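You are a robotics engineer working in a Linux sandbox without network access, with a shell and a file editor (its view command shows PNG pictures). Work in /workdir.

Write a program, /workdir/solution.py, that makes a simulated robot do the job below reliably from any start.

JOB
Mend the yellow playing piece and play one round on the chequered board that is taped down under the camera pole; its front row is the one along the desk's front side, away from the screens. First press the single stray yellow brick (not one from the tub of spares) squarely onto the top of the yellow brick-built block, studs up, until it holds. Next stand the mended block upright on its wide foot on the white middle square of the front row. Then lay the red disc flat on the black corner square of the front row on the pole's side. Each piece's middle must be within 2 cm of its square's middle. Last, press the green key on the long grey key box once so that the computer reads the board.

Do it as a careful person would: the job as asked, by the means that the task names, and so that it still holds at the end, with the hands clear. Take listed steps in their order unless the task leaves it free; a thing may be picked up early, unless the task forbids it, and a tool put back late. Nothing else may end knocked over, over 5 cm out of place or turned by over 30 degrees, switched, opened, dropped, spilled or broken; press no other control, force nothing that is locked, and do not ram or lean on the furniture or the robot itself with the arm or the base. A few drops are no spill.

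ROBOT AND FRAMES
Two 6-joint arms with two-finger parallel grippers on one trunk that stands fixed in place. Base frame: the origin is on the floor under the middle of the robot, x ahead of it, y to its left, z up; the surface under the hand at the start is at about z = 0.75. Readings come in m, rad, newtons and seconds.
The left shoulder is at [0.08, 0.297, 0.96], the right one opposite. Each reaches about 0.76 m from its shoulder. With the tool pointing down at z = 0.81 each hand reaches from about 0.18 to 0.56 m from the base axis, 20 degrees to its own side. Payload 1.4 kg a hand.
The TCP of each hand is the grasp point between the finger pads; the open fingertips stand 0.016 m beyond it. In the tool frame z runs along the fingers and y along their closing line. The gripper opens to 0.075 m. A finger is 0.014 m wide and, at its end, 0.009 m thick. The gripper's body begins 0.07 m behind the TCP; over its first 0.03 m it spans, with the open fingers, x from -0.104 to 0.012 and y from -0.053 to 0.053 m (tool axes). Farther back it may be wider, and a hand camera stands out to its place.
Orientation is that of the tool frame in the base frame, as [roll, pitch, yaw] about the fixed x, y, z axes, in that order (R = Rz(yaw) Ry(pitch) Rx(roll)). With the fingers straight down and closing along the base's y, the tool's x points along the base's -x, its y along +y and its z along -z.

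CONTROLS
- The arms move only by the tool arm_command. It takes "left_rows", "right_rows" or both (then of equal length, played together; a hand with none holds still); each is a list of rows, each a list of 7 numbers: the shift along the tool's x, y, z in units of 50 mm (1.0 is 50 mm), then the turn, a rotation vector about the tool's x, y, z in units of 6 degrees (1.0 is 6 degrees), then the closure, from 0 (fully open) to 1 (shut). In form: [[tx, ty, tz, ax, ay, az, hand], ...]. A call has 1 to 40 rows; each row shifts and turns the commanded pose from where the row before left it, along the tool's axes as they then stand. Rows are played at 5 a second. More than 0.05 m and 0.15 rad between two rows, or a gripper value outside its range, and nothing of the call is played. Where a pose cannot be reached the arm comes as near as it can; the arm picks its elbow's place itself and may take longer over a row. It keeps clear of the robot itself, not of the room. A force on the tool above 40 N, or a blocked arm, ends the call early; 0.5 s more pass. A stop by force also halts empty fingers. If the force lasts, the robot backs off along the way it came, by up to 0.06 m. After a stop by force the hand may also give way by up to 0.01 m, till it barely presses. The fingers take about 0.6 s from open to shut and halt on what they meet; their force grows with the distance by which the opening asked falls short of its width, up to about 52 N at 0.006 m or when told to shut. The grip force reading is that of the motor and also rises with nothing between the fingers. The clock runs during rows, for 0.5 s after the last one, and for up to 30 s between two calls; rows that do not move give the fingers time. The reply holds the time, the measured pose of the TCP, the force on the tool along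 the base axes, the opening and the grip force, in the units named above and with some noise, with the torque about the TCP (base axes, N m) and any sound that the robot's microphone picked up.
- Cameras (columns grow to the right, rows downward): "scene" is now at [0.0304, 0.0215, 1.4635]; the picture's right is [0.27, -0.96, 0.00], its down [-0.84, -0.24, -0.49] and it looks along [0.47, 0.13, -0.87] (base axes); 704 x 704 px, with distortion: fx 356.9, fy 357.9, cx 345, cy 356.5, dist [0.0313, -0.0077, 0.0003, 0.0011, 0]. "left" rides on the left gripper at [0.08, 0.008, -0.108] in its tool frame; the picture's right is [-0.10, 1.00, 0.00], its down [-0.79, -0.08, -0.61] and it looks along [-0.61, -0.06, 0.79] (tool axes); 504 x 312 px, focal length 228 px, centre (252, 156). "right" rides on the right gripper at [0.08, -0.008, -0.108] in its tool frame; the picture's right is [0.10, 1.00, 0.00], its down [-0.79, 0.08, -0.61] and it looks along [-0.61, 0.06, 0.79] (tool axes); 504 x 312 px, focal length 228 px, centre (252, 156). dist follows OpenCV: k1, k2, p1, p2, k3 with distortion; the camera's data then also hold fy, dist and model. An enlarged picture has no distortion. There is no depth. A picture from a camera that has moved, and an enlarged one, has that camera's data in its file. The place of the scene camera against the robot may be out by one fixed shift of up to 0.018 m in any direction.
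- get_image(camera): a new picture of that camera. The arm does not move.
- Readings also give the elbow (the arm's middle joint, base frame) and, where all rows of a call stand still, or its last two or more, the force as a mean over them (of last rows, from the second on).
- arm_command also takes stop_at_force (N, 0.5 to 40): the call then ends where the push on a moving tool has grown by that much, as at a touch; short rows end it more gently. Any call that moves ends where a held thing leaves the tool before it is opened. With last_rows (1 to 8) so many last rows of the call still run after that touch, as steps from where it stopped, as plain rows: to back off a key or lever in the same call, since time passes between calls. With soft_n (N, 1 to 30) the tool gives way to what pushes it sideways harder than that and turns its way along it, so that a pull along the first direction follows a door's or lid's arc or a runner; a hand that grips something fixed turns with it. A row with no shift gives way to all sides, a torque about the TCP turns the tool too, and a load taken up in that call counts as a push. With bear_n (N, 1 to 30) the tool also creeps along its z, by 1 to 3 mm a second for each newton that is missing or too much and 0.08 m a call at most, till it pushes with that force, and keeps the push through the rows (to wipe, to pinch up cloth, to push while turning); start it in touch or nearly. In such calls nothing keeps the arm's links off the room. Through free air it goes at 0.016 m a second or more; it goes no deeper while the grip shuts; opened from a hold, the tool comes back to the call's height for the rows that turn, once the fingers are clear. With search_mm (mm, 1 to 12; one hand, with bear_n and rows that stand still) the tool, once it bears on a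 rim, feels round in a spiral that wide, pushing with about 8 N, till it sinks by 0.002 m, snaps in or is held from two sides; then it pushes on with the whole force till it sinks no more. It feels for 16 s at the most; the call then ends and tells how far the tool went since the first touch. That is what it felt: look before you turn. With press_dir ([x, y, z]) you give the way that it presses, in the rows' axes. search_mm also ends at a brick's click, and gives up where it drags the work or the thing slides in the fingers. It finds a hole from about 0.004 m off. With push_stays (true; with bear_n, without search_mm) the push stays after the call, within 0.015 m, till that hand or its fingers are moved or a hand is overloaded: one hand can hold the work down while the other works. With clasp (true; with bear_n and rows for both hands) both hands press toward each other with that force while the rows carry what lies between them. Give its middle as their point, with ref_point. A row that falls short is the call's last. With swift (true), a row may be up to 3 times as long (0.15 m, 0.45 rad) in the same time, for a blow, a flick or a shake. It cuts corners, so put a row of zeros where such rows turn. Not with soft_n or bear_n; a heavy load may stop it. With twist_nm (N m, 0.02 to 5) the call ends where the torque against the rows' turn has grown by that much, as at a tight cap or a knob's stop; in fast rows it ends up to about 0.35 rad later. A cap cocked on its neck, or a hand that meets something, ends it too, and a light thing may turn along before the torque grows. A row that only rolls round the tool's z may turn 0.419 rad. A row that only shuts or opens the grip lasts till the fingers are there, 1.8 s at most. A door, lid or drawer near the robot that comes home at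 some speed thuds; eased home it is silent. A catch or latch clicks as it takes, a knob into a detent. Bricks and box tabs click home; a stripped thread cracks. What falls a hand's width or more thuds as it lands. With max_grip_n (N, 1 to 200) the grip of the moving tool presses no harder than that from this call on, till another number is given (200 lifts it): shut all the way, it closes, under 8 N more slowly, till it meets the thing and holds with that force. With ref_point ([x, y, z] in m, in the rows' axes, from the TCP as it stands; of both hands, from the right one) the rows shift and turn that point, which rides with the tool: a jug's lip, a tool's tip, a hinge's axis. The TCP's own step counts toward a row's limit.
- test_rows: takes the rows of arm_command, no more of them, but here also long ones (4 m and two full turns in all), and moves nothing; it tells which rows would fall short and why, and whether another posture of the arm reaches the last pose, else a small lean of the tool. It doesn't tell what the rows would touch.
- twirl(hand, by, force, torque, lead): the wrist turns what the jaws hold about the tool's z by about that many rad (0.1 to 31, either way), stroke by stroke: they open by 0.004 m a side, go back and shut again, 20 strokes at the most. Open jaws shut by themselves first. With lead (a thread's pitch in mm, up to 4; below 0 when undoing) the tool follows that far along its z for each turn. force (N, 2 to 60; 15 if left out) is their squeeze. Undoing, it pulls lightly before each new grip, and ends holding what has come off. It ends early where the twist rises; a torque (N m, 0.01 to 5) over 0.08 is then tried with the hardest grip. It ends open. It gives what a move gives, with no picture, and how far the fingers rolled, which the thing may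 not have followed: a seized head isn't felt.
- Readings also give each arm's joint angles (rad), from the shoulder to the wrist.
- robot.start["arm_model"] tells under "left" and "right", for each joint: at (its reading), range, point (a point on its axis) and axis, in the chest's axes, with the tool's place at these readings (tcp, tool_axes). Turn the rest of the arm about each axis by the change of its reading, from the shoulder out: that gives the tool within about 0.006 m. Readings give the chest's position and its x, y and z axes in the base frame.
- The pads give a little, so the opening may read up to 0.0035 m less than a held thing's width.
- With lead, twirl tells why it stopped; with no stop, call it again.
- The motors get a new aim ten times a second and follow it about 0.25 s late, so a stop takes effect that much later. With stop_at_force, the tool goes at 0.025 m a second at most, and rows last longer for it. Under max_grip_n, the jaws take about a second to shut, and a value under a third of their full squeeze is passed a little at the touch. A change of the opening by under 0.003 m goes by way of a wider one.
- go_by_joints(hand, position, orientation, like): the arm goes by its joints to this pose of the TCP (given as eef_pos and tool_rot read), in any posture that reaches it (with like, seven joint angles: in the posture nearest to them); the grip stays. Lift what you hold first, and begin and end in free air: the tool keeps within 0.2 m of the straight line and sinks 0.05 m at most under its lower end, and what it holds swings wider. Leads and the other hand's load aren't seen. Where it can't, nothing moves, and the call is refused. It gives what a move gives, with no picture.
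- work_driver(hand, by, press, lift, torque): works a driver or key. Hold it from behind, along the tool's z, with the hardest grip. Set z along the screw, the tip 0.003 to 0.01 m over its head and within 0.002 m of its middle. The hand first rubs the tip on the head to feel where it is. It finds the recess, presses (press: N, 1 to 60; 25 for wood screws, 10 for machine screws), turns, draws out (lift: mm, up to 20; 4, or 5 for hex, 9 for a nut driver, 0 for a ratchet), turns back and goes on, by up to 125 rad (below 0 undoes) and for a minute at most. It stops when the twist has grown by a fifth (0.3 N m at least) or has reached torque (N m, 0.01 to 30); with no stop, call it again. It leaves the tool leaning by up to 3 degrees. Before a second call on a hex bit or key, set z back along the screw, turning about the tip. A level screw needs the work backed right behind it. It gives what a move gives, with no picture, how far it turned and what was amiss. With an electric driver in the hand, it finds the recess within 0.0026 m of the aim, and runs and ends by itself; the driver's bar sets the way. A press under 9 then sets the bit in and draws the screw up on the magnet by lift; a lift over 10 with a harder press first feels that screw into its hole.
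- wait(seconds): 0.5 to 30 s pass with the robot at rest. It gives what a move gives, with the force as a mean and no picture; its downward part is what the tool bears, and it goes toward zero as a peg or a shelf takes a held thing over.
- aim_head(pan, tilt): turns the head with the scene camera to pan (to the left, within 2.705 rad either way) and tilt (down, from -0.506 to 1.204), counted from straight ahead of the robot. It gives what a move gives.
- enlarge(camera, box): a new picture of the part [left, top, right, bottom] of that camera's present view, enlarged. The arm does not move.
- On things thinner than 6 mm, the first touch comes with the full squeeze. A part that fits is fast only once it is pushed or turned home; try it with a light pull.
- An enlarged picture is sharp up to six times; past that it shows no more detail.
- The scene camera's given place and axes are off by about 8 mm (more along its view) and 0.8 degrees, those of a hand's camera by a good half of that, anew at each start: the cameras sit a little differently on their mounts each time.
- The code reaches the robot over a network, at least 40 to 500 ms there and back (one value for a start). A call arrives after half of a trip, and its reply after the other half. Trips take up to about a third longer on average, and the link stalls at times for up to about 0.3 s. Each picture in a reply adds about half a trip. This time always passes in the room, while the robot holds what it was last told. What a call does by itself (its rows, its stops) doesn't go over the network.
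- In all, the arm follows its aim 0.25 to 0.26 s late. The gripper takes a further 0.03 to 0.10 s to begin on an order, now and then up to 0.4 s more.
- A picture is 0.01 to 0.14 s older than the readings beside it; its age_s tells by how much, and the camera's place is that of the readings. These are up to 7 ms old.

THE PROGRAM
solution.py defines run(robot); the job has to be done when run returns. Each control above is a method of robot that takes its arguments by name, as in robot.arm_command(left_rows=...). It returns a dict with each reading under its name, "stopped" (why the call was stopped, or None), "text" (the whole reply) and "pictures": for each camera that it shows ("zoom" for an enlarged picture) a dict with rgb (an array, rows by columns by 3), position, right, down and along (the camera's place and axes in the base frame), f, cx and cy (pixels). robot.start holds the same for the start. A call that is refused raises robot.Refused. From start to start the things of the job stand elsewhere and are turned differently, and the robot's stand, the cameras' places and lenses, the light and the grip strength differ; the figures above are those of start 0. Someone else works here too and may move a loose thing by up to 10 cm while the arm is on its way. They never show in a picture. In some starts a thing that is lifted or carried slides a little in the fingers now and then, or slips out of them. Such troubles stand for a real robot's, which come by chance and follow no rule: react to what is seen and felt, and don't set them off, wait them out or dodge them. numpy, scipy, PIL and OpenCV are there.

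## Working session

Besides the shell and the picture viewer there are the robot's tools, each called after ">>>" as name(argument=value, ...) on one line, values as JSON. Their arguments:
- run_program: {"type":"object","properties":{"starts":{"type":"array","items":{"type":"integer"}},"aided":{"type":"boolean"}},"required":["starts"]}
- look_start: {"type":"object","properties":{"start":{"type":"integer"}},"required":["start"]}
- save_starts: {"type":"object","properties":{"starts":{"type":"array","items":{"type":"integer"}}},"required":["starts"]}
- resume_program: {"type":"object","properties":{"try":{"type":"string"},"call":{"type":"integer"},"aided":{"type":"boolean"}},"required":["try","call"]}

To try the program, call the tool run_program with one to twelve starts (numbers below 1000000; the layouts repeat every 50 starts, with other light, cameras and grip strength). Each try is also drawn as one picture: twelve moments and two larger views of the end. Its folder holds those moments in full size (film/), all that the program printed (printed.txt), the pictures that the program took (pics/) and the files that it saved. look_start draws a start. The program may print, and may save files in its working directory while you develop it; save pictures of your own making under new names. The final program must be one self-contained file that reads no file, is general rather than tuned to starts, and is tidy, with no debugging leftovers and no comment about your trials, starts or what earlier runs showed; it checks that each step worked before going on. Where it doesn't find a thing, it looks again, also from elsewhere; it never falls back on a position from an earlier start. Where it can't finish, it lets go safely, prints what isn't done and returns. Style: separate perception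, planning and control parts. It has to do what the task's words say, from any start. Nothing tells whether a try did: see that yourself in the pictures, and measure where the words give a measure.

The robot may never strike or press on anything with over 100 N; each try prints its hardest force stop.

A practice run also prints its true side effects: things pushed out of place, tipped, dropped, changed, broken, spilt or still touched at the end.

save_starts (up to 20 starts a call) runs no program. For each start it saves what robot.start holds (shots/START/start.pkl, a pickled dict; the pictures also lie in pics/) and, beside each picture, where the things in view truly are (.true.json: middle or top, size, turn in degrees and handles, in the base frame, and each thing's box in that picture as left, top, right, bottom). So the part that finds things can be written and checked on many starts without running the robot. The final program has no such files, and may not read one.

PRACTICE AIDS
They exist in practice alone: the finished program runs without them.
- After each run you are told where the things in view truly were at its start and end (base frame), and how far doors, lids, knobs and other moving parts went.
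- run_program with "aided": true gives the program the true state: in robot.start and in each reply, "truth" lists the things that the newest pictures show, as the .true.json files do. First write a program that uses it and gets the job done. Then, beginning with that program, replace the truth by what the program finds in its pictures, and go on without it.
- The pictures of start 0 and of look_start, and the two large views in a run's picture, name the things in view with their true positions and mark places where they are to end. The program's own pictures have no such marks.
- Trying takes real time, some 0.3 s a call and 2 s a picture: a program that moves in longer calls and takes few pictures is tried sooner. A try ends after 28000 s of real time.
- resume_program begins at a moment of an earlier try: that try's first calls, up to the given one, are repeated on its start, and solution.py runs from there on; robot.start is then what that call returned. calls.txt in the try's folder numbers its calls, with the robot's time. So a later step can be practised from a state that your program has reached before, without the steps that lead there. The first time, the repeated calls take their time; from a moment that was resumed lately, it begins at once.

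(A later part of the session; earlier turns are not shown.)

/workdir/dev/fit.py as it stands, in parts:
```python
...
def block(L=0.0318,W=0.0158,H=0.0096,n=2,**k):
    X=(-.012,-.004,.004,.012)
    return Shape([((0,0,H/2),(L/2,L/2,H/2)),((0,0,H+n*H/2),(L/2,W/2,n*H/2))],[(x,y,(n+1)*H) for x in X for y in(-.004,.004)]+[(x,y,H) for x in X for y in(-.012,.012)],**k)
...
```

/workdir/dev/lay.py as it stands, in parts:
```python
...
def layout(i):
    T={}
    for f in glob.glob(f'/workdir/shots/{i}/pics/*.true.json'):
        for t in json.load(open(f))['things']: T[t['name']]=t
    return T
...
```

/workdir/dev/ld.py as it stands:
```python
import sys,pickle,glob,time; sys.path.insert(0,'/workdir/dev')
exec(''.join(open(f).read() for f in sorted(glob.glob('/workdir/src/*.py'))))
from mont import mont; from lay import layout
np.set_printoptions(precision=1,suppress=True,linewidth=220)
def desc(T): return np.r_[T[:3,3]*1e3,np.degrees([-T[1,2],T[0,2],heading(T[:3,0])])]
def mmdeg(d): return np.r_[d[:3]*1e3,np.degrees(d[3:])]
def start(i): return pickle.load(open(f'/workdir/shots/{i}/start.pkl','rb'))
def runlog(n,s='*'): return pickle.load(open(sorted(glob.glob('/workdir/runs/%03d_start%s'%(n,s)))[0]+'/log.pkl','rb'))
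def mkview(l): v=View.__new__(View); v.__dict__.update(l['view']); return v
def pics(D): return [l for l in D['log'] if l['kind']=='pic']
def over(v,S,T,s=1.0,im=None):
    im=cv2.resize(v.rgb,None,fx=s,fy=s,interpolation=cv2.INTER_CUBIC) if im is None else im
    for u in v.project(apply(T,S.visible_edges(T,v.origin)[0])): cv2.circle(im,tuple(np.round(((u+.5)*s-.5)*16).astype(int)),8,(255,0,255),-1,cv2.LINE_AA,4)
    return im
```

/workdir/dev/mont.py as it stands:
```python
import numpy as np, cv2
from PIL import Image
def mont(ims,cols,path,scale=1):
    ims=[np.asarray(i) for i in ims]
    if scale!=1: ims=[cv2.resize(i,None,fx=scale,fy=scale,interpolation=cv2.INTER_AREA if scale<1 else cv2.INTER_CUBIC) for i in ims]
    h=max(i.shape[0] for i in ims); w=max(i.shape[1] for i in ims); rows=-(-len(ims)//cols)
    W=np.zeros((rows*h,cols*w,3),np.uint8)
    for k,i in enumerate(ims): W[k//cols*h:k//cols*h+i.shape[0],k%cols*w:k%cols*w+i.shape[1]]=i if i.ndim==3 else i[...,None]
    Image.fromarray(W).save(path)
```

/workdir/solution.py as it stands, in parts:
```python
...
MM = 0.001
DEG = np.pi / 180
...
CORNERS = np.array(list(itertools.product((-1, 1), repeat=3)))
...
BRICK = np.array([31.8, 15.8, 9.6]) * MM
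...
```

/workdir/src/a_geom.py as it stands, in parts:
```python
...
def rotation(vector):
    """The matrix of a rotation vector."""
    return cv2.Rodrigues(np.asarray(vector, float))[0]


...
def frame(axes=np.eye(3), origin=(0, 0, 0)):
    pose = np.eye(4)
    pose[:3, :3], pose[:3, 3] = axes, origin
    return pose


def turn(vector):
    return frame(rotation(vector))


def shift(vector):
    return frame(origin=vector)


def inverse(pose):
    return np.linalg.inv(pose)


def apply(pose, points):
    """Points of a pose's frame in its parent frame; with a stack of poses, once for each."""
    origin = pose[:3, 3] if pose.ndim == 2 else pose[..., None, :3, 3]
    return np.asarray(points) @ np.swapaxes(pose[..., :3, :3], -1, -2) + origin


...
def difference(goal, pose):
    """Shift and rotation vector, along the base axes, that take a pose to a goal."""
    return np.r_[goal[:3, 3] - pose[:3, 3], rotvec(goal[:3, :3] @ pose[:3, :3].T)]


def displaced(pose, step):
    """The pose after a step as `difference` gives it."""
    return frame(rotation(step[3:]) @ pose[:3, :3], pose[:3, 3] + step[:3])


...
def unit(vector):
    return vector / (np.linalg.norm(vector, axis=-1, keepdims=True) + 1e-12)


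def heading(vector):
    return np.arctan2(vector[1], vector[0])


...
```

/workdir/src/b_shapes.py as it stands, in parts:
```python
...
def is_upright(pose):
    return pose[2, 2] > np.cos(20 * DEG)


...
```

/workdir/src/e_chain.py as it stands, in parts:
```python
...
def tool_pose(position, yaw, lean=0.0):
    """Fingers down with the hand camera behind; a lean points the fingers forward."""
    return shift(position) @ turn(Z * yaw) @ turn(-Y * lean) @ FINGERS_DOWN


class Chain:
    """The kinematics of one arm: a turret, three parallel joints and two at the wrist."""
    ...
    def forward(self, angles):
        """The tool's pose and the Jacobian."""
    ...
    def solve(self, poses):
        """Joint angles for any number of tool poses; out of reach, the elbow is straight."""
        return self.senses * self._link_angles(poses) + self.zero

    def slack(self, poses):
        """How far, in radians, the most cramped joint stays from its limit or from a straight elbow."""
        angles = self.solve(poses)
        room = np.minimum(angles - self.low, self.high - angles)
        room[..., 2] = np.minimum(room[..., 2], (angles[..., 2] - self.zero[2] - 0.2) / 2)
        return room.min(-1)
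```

```bash
cd /workdir; cat > src/f_plan.py <<'E'


FINGERTIP = 16 * MM                            # beyond the TCP
FINGER_PLAY = 7 * MM                           # left open on each side of a piece
TIP_HEIGHTS = {BRICK: 4.5 * MM, BLOCK: 15 * MM, MENDED: 19 * MM, DISC: 0.0}
LEANS = np.arange(0, 56, 5) * DEG
AMPLE_SLACK, AMPLE_ROOM = 0.35, 14 * MM

Obstacle = namedtuple("Obstacle", "pose size")
Grasp = namedtuple("Grasp", "hold axis width lean")          # hold: the piece's pose in the tool frame
Transfer = namedtuple("Transfer", "merit side grasp goal")


def gripper_points(opening):
    """Points on the outside of the fingers, of the gripper's body and of the hand camera."""
    finger = np.array([[5, 0, 15], [-5, 0, 15], [7, 9, 12], [-7, 9, 12], [8, 11, -5], [-22, 9, -5],
                       [8, 15, -22], [-38, 12, -22], [8, 20, -40], [-45, 20, -40]]) * MM + Y * opening / 2
    body = [(x, y, z) for x in np.linspace(-104, 12, 6) for y in np.linspace(-53, 53, 5) for z in (-70, -100)
            if x in (-104, 12) or abs(y) == 53]
    camera = CORNERS * [20, 28, 12] @ rotation(-Y * 38 * DEG).T + [87, 0, -117]
    return np.r_[finger, finger * [1, -1, 1], np.array(body) * MM, camera * MM]


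def piece_obstacles(piece, pose):
    boxes = piece.boxes or [(piece.middle, np.r_[2 * DISC_RADIUS, 2 * DISC_RADIUS, DISC_HEIGHT])]
    return [Obstacle(pose @ shift(middle + Z * MM), size + Z * 2 * MM) for middle, size in boxes]


def fixed_obstacles(board, pole, keys):
    """The pole with its flange, the key box, and the screens behind the board."""
    return [Obstacle(board @ shift(pole), np.array([0.022, 0.022, 1.0])),
            Obstacle(board @ shift(pole), np.array([0.045, 0.045, 0.05])),
            Obstacle(keys @ shift([0.076, 0, -0.02]), np.array([0.2, 0.08, 0.04])),
            Obstacle(board @ shift([0.21, 0, 0]), np.array([0.2, 0.8, 1.0]))]


def clearance(tools, points, obstacles):
    """For each tool pose, the least distance of the points from the obstacles, and of those
    behind the fingers from the desk."""
    placed = apply(tools, points)
    room = placed[..., points[:, 2] < -30 * MM, 2].min(-1) - BOARD_LEVEL
    for pose, size in obstacles:
        beyond = abs(apply(inverse(pose), placed)) - size / 2
        distance = np.linalg.norm(np.maximum(beyond, 0), axis=-1) + np.minimum(beyond.max(-1), 0)
        room = np.minimum(room, distance.min(-1))
    return room


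def comfort(chain, tools, opening, obstacles):
    """1 or more where the joints and the gripper have ample room, below 0 where they have none."""
    values = chain.slack(tools) / AMPLE_SLACK
    near = values > 0
    if near.any():
        room = clearance(tools[near], gripper_points(opening), obstacles)
        values[near] = np.minimum(values[near], room / AMPLE_ROOM)
    return values


def grasps_of(piece, pose, leans=LEANS):
    """The ways of pinching a resting piece, the tool leaning about its closing line."""
    corners = apply(pose, piece.corners)
    bottom, top = corners[:, 2].min(), corners[:, 2].max()
    tips = bottom + (TIP_HEIGHTS[piece] if is_upright(pose) else 2 * MM)
    pinch = apply(pose, Z * max(piece.height / 2, piece.height - BRICK_SIZE[2]))
    contact = FINGERTIP - min(top - tips, 20 * MM) / 2
    for (axis, width), flip, lean in itertools.product(piece.widths, (-1, 1), leans):
        line = pose[:3, :3] @ axis
        if abs(line[2]) < 0.35:
            tool = tool_pose(pinch, heading(line) + flip * np.pi / 2, lean) @ shift(-Z * contact)
            tool[2, 3] = tips + FINGERTIP * np.cos(lean) + 3 * MM * abs(np.sin(lean))
            yield Grasp(inverse(tool) @ pose, axis, width, lean)


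def plan_transfer(chains, piece, pose, goals, costs, obstacles, leans=LEANS):
    """The arm, the grasp and the goal with which a piece is moved most comfortably."""
    transfers = []
    for grasp in grasps_of(piece, pose, leans):
        opening, to_tool = grasp.width + 2 * FINGER_PLAY, inverse(grasp.hold)
        for side, chain in chains.items():
            pick = comfort(chain, (pose @ to_tool)[None], opening, obstacles)[0]
            if pick > 0:
                place = comfort(chain, goals @ to_tool, opening - FINGER_PLAY, obstacles)
                merits = np.minimum(np.minimum(pick, place), 1) + 0.1 * (np.tanh(pick) + np.tanh(place))
                merits -= costs + 0.2 * abs(grasp.lean)
                transfers.append(Transfer(merits.max(), side, grasp, goals[merits.argmax()]))
    return max(transfers, key=lambda transfer: transfer.merit, default=None)


def goals_on_block(block):
    """The brick's two poses on top of the block."""
    return np.array([block @ shift(Z * BLOCK.height) @ turn(Z * yaw) for yaw in (0, np.pi)]), 0.0


def goals_on_square(square, offsets):
    """Poses near a square's middle, and costs that grow with the distance from the first offset."""
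    options = list(itertools.product(offsets, np.arange(0, 360, 15) * DEG))
    goals = np.array([square @ shift(offset) @ turn(Z * yaw) for offset, yaw in options])
    return goals, np.array([np.linalg.norm(offset - offsets[0]) / (80 * MM) for offset, _ in options])


def plan_key_press(chains, cap, obstacles):
    """The arm and the tool pose that put the shut fingertips on a key's cap."""
    options = list(itertools.product(np.arange(0, 360, 10) * DEG, LEANS))
    tools = np.array([tool_pose(cap, yaw, lean) @ shift([-3 * MM * bool(lean), 0, -FINGERTIP])
                      for yaw, lean in options])
    plans = []
    for side, chain in chains.items():
        values = comfort(chain, tools, 0, obstacles)
        merits = np.minimum(values, 1) + 0.1 * np.tanh(values) - 0.2 * np.array(options)[:, 1]
        merits -= 0.05 * abs(chain.solve(tools)[:, -1])
        plans.append((merits.max(), side, tools[merits.argmax()]))
    return max(plans, key=lambda plan: plan[0])


def straight_way(start, goal, step):
    """Poses on the line to a goal, a row apart."""
    way = difference(goal, start)
    count = int(np.ceil(max(np.linalg.norm(way[:3]) / step, np.linalg.norm(way[3:]) / 0.1, 1)))
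    return [displaced(start, way * (i + 1) / count) for i in range(count)]


def plan_route(chain, start, goal, points, obstacles):
    """Waypoints to a goal. They follow the joints, raised or drawn in as far as the obstacles ask."""
    shares = np.linspace(0, 1, int(abs(chain.solve(goal) - chain.solve(start)).max() / 0.06) + 3)
    direct = np.array([chain.forward(chain.solve(start) * (1 - s) + chain.solve(goal) * s)[0] for s in shares])
    direct[[0, -1]] = start, goal
    wanted = min(25 * MM, clearance(direct[[0, -1]], points, obstacles).min() - 2 * MM)
    inward = unit((chain.turret - direct[:, :3, 3]) * [1, 1, 0]) * np.sqrt(np.sin(np.pi * shares).clip(0))[:, None]
    routes = []
    for lift, pull in sorted(itertools.product((0, 0.02, 0.05, 0.08), (0, 0.04, 0.08)), key=sum):
        route = direct.copy()
        heights = np.maximum([start[2, 3], goal[2, 3]], min(start[2, 3], goal[2, 3]) + lift)
        route[:, 2, 3] = np.interp(shares, [0, 1], heights)
        route[:, :3, 3] += inward * pull
        routes.append((min(clearance(route, points, obstacles).min(), wanted), [*route, goal]))
    return max(routes, key=lambda option: option[0])[1]
E
cat > dev/t5.py <<'E'
exec(open('dev/ld.py').read())
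s=start(0); chains={k:Chain(s,k) for k in('left','right')}
def world(i):
    L=layout(i); sq=L['front centre square']; Bd=frame(rotation(Z*(sq['yaw']+90)*DEG),sq['top'])@shift(X*0.059)
    P=lambda n:frame(rotation(Z*L[n]['yaw']*DEG),np.r_[L[n]['centre'][:2],0.75])
    return Bd,P('top brick'),P('middle brick'),P('disc'),Bd@shift([-0.039,-0.307,0.027])@turn(-Z*np.pi/2)
def show(t,piece,pose,obs):
    if t is None: return 'NONE'
    c=chains[t.side]; a=pose@inverse(t.grasp.hold); b=t.goal@inverse(t.grasp.hold); op=t.grasp.width+14*MM
    return '%s m%.2f w%2.0f l%2.0f s%.2f/%.2f c%3.0f/%3.0f j%4.0f/%4.0f'%(t.side[0],t.merit,t.grasp.width*1e3,t.grasp.lean/DEG,c.slack(a),c.slack(b),clearance(a,gripper_points(op),obs)*1e3,clearance(b,gripper_points(op-7*MM),obs)*1e3,c.solve(a)[5]/DEG,c.solve(b)[5]/DEG)
if __name__=='__main__':
  for i in range(40):
    t0=time.time()
    Bd,b,k,d,keys=world(i); fx=fixed_obstacles(Bd,-Y*0.138,keys)
    o=fx+piece_obstacles(DISC,d); o1=o+piece_obstacles(BLOCK,k)
    t1=plan_transfer(chains,BRICK,b,*goals_on_block(k),o); r1=show(t1,BRICK,b,o)+' k%3.0f'%(clearance(b@inverse(t1.grasp.hold),gripper_points(t1.grasp.width+14*MM),o1)*1e3)
    sq=Bd@shift(-X*0.059); t2=plan_transfer(chains,MENDED,k,*goals_on_square(sq,np.array([[0,4,0],[-7,4,0]])*MM),o); r2=show(t2,MENDED,k,o)
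    o3=fx+piece_obstacles(MENDED,t2.goal); t3=plan_transfer(chains,DISC,d,*goals_on_square(sq@shift(-Y*0.058),np.array([[0,-2,0],[-6,-3,0],[0,-6,0]])*MM),o3); r3=show(t3,DISC,d,o3)
    m,side,tool=plan_key_press(chains,apply(keys,Z*5*MM),fx[:2]+fx[3:])
    print(i,r1,'|',r2,'|',r3,'| %s %.2f %.0f'%(side[0],m,np.arccos(-tool[2,2])/DEG),'%.0fs'%(time.time()-t0))
E
python3 dev/t5.py
```

```text
0 l m1.19 w32 l 0 s0.68/0.85 c 57/ 55 j  15/  69 k 57 | l m1.19 w32 l 0 s0.85/0.50 c 48/ 52 j  69/  87 | l m1.18 w49 l 0 s0.78/0.44 c 53/ 22 j  69/ -89 | r 1.05 10 2s
1 l m1.19 w32 l 0 s0.68/0.69 c 57/ 84 j  15/ -35 k 54 | l m1.19 w16 l 0 s0.71/0.50 c 72/ 52 j  45/  87 | l m1.18 w49 l 0 s0.65/0.44 c 53/ 22 j -78/ -89 | r 1.05 10 2s
2 l m1.20 w16 l 0 s0.87/0.83 c 57/ 86 j -58/ -15 k 57 | l m1.11 w32 l20 s0.70/0.43 c 67/ 61 j  75/   6 | l m1.08 w49 l25 s0.48/0.39 c 46/ 20 j   6/ -32 | r 1.01 20 1s
3 l m1.20 w32 l 0 s0.86/0.72 c 57/ 86 j  13/  27 k 33 | l m1.12 w16 l15 s0.51/0.40 c 69/ 59 j -58/   1 | l m1.06 w49 l30 s0.41/0.45 c 43/ 26 j  -2/ -53 | r 1.01 20 1s
4 l m1.19 w16 l 0 s0.82/0.56 c 57/ 34 j -70/ -61 k 57 | l m1.09 w32 l25 s0.78/0.39 c 23/ 64 j  23/  -1 | l m1.06 w49 l35 s0.80/0.40 c 35/ 17 j  -4/ -38 | r 0.97 30 1s
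5 l m1.13 w32 l15 s0.86/0.40 c 54/ 39 j  21/ -11 k 54 | l m1.07 w32 l30 s0.62/0.42 c 27/ 65 j -11/   4 | l m1.03 w49 l40 s0.65/0.41 c 23/ 14 j  16/ -33 | r 0.98 30 2s
6 l m1.19 w16 l 0 s0.70/0.62 c 57/ 74 j -55/ -83 k 19 | l m1.06 w32 l35 s0.70/0.42 c 53/ 57 j   1/  -5 | r m1.03 w49 l40 s0.80/0.40 c 23/ 16 j  70/   0 | r 0.99 25 1s
7 l m1.20 w32 l 0 s0.75/0.82 c 57/ 86 j  25/   8 k  9 | l m1.18 w32 l 0 s0.83/0.45 c 72/ 55 j   8/ -91 | l m1.11 w49 l20 s0.81/0.49 c 48/ 15 j   6/ -29 | r 1.06 5 2s
8 l m1.18 w16 l 0 s0.80/0.44 c 57/ 63 j -51/ -54 k 57 | l m1.09 w32 l25 s0.69/0.44 c 34/ 58 j  31/  -3 | r m1.08 w49 l30 s0.86/0.40 c 43/ 19 j   7/ -12 | r 1.02 15 2s
9 l m1.19 w16 l 0 s0.80/0.55 c 57/ 86 j -51/ -75 k 57 | l m1.09 w32 l25 s0.76/0.44 c 65/ 58 j   9/  -3 | r m1.06 w49 l30 s0.47/0.40 c 43/ 19 j  82/ -12 | r 1.02 15 2s
10 l m1.20 w16 l 0 s0.80/0.75 c 57/ 86 j -51/ -55 k 57 | l m1.10 w16 l25 s0.85/0.44 c 65/ 58 j -64/  -3 | r m1.08 w49 l30 s0.85/0.40 c 43/ 16 j  40/   3 | r 1.02 15 1s
11 l m1.10 w32 l20 s0.35/0.65 c 52/ 81 j -32/  14 k 52 | r m0.49 w16 l50 s0.57/0.19 c 17/ 20 j -27/  -3 | r m0.99 w49 l40 s0.81/0.34 c 23/ 16 j  20/   8 | r 1.08 0 1s
12 l m1.19 w32 l 0 s0.86/0.52 c 57/ 86 j  34/ -41 k 57 | l m1.16 w32 l 0 s0.53/0.35 c 72/ 55 j -41/ -86 | r m1.11 w49 l20 s0.66/0.39 c 48/ 17 j  77/  -9 | r 1.06 5 2s
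13 l m1.20 w16 l 0 s0.80/0.87 c 57/ 86 j -51/  -6 k 50 | l m1.08 w32 l25 s0.47/0.44 c 65/ 58 j  91/  -3 | l m1.07 w49 l30 s0.78/0.38 c 43/ 20 j   7/ -27 | r 1.02 15 2s
14 l m1.20 w16 l 0 s0.87/0.74 c 57/ 86 j -58/  75 k 19 | l m1.11 w32 l20 s0.87/0.43 c 67/ 61 j  -8/   6 | l m1.09 w49 l25 s0.67/0.39 c 46/ 20 j  -3/ -32 | r 1.01 20 2s
15 l m1.19 w32 l 0 s0.82/0.67 c 57/ 86 j  21/  52 k 13 | l m1.11 w16 l20 s0.83/0.43 c 67/ 61 j -32/   6 | l m1.06 w49 l30 s0.43/0.40 c 43/ 26 j  -3/ -48 | r 1.01 20 1s
16 l m1.19 w16 l 0 s0.77/0.73 c 57/ 86 j -66/ -61 k 57 | l m1.13 w32 l15 s0.83/0.40 c 69/ 59 j  22/   1 | l m1.09 w49 l20 s0.43/0.39 c 48/ 15 j  -6/ -37 | r 1.01 20 2s
17 l m1.20 w16 l 0 s0.87/0.81 c 57/ 86 j -58/  26 k 43 | l m1.11 w32 l20 s0.54/0.43 c 67/ 61 j -62/   6 | l m1.08 w49 l25 s0.49/0.39 c 46/ 20 j   0/ -32 | r 1.01 20 1s
18 l m1.19 w32 l 0 s0.71/0.49 c 57/ 86 j  19/  48 k 57 | l m1.08 w16 l30 s0.78/0.42 c 62/ 65 j -38/   4 | l m0.97 w49 l40 s0.36/0.37 c 23/ 15 j  -6/  39 | r 0.98 30 1s
19 l m1.19 w32 l 0 s0.77/0.60 c 57/ 50 j  29/  59 k 57 | l m1.10 w16 l25 s0.82/0.44 c 56/ 58 j -26/  -3 | r m1.06 w49 l30 s0.46/0.40 c 43/ 16 j  89/   3 | r 1.02 15 1s
20 l m1.19 w32 l 0 s0.86/0.48 c 57/ 86 j  34/ -87 k 57 | l m1.15 w32 l 0 s0.49/0.35 c 72/ 55 j -87/ -86 | r m1.10 w49 l20 s0.52/0.39 c 48/ 17 j -80/  -9 | r 1.06 5 2s
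21 l m1.19 w16 l 0 s0.77/0.61 c 57/ 86 j -62/   1 k 57 | l m1.08 w16 l30 s0.72/0.42 c 62/ 65 j   1/   4 | l m0.98 w49 l40 s0.67/0.37 c 23/ 15 j  -1/  39 | r 0.98 30 1s
22 l m1.20 w16 l 0 s0.87/0.85 c 57/ 86 j -58/  51 k 57 | l m1.11 w16 l20 s0.69/0.43 c 67/ 61 j  59/   6 | l m1.09 w49 l25 s0.74/0.39 c 46/ 16 j  -1/ -32 | r 1.01 20 2s
23 l m1.19 w16 l 0 s0.65/0.79 c 57/ 86 j -66/ -71 k 49 | l m1.03 w16 l40 s0.44/0.39 c 42/ 45 j -93/   2 | l m0.76 w49 l40 s0.60/0.29 c 23/ 11 j -29/  22 | r 0.94 40 1s
24 l m1.10 w32 l20 s0.35/0.69 c 52/ 81 j -32/ -60 k 47 | l m0.39 w32 l50 s0.71/0.18 c 17/ 20 j -66/  -2 | r m0.99 w49 l40 s0.67/0.34 c 23/ 16 j  75/   8 | r 1.08 0 1s
25 l m1.20 w16 l 0 s0.77/0.78 c 57/ 86 j -62/  62 k 57 | l m1.08 w16 l30 s0.73/0.42 c 62/ 65 j  76/   4 | l m0.98 w49 l40 s0.70/0.37 c 23/ 15 j -67/  39 | r 0.98 30 1s
26 l m1.16 w16 l 5 s0.80/0.38 c 57/ 86 j -72/ -62 k 57 | l m1.09 w32 l25 s0.62/0.39 c 65/ 64 j  24/  -1 | l m1.05 w49 l35 s0.56/0.40 c 35/ 17 j  -1/ -38 | r 0.97 30 1s
27 l m1.19 w32 l 0 s0.68/0.57 c 57/ 86 j  15/  36 k 10 | l m1.18 w32 l 0 s0.55/0.50 c 72/ 52 j  36/  87 | l m1.18 w49 l 0 s0.66/0.44 c 53/ 22 j  80/ -89 | r 1.05 10 2s
28 l m1.18 w16 l 0 s0.87/0.40 c 57/ 86 j -58/ -56 k 57 | l m1.11 w32 l20 s0.61/0.43 c 67/ 61 j  29/   6 | l m1.08 w49 l25 s0.50/0.39 c 46/ 20 j  -2/ -32 | r 1.01 20 1s
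29 l m1.20 w32 l 0 s0.86/0.71 c 57/ 72 j  13/  62 k 57 | l m1.13 w16 l15 s0.81/0.40 c 69/ 59 j -21/   1 | l m1.10 w49 l20 s0.57/0.39 c 48/ 15 j   7/ -37 | r 1.01 20 2s
30 l m1.19 w32 l 0 s0.82/0.69 c 57/ 86 j  21/   2 k 57 | l m1.11 w32 l20 s0.80/0.43 c 67/ 61 j   2/   6 | l m1.08 w49 l25 s0.52/0.39 c 46/ 20 j   4/ -32 | r 1.01 20 2s
31 l m1.19 w16 l 0 s0.82/0.71 c 57/ 50 j -70/  25 k 57 | l m1.09 w32 l25 s0.85/0.39 c 30/ 64 j -65/  -1 | l m1.06 w49 l35 s0.87/0.40 c 35/ 17 j  28/ -38 | r 0.97 30 1s
32 l m1.10 w32 l20 s0.35/0.70 c 52/ 81 j -32/  78 k 52 | r m0.49 w32 l50 s0.49/0.19 c 17/ 20 j  -3/  -3 | r m0.99 w49 l40 s0.65/0.34 c 23/ 16 j  -5/   8 | r 1.08 0 1s
33 l m1.19 w16 l 0 s0.77/0.73 c 57/ 86 j -66/ -19 k 21 | l m1.12 w32 l15 s0.52/0.40 c 69/ 59 j  68/   1 | l m1.11 w49 l20 s0.79/0.39 c 48/ 15 j  -3/ -37 | r 1.01 20 2s
34 l m1.20 w16 l 0 s0.77/0.82 c 57/ 86 j -66/  -4 k 57 | l m1.12 w32 l15 s0.56/0.40 c 69/ 59 j  86/   1 | l m1.11 w49 l20 s0.69/0.39 c 48/ 15 j  -3/ -37 | r 1.01 20 2s
35 l m1.16 w16 l 5 s0.82/0.40 c 57/ 86 j -60/ -47 k 57 | l m1.11 w32 l20 s0.57/0.43 c 67/ 61 j  40/   6 | l m1.07 w49 l25 s0.39/0.39 c 46/ 20 j  -4/ -32 | r 1.01 20 1s
36 l m1.19 w32 l 0 s0.68/0.66 c 57/ 86 j  15/   0 k 57 | l m1.19 w32 l 0 s0.67/0.50 c 72/ 52 j   0/  87 | l m1.10 w49 l20 s0.42/0.44 c 48/ 21 j  -1/  87 | r 1.05 10 2s
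37 l m1.18 w16 l 0 s0.77/0.37 c 57/ 69 j -62/  60 k 57 | l m1.07 w32 l30 s0.70/0.42 c 49/ 65 j -25/   4 | l m1.03 w49 l40 s0.73/0.41 c 23/ 14 j -20/ -33 | r 0.98 30 1s
38 l m1.19 w16 l 0 s0.70/0.69 c 57/ 86 j -55/ -58 k 57 | l m1.06 w16 l35 s0.82/0.42 c 54/ 57 j -71/  -5 | r m1.03 w49 l40 s0.46/0.40 c 23/ 17 j -75/   0 | r 0.99 25 1s
39 l m1.20 w16 l 0 s0.77/0.82 c 57/ 86 j -62/ -60 k 57 | l m1.08 w16 l30 s0.75/0.42 c 62/ 65 j -74/   4 | l m0.98 w49 l40 s0.53/0.37 c 23/ 15 j  -4/  39 | r 0.98 30 1s
```

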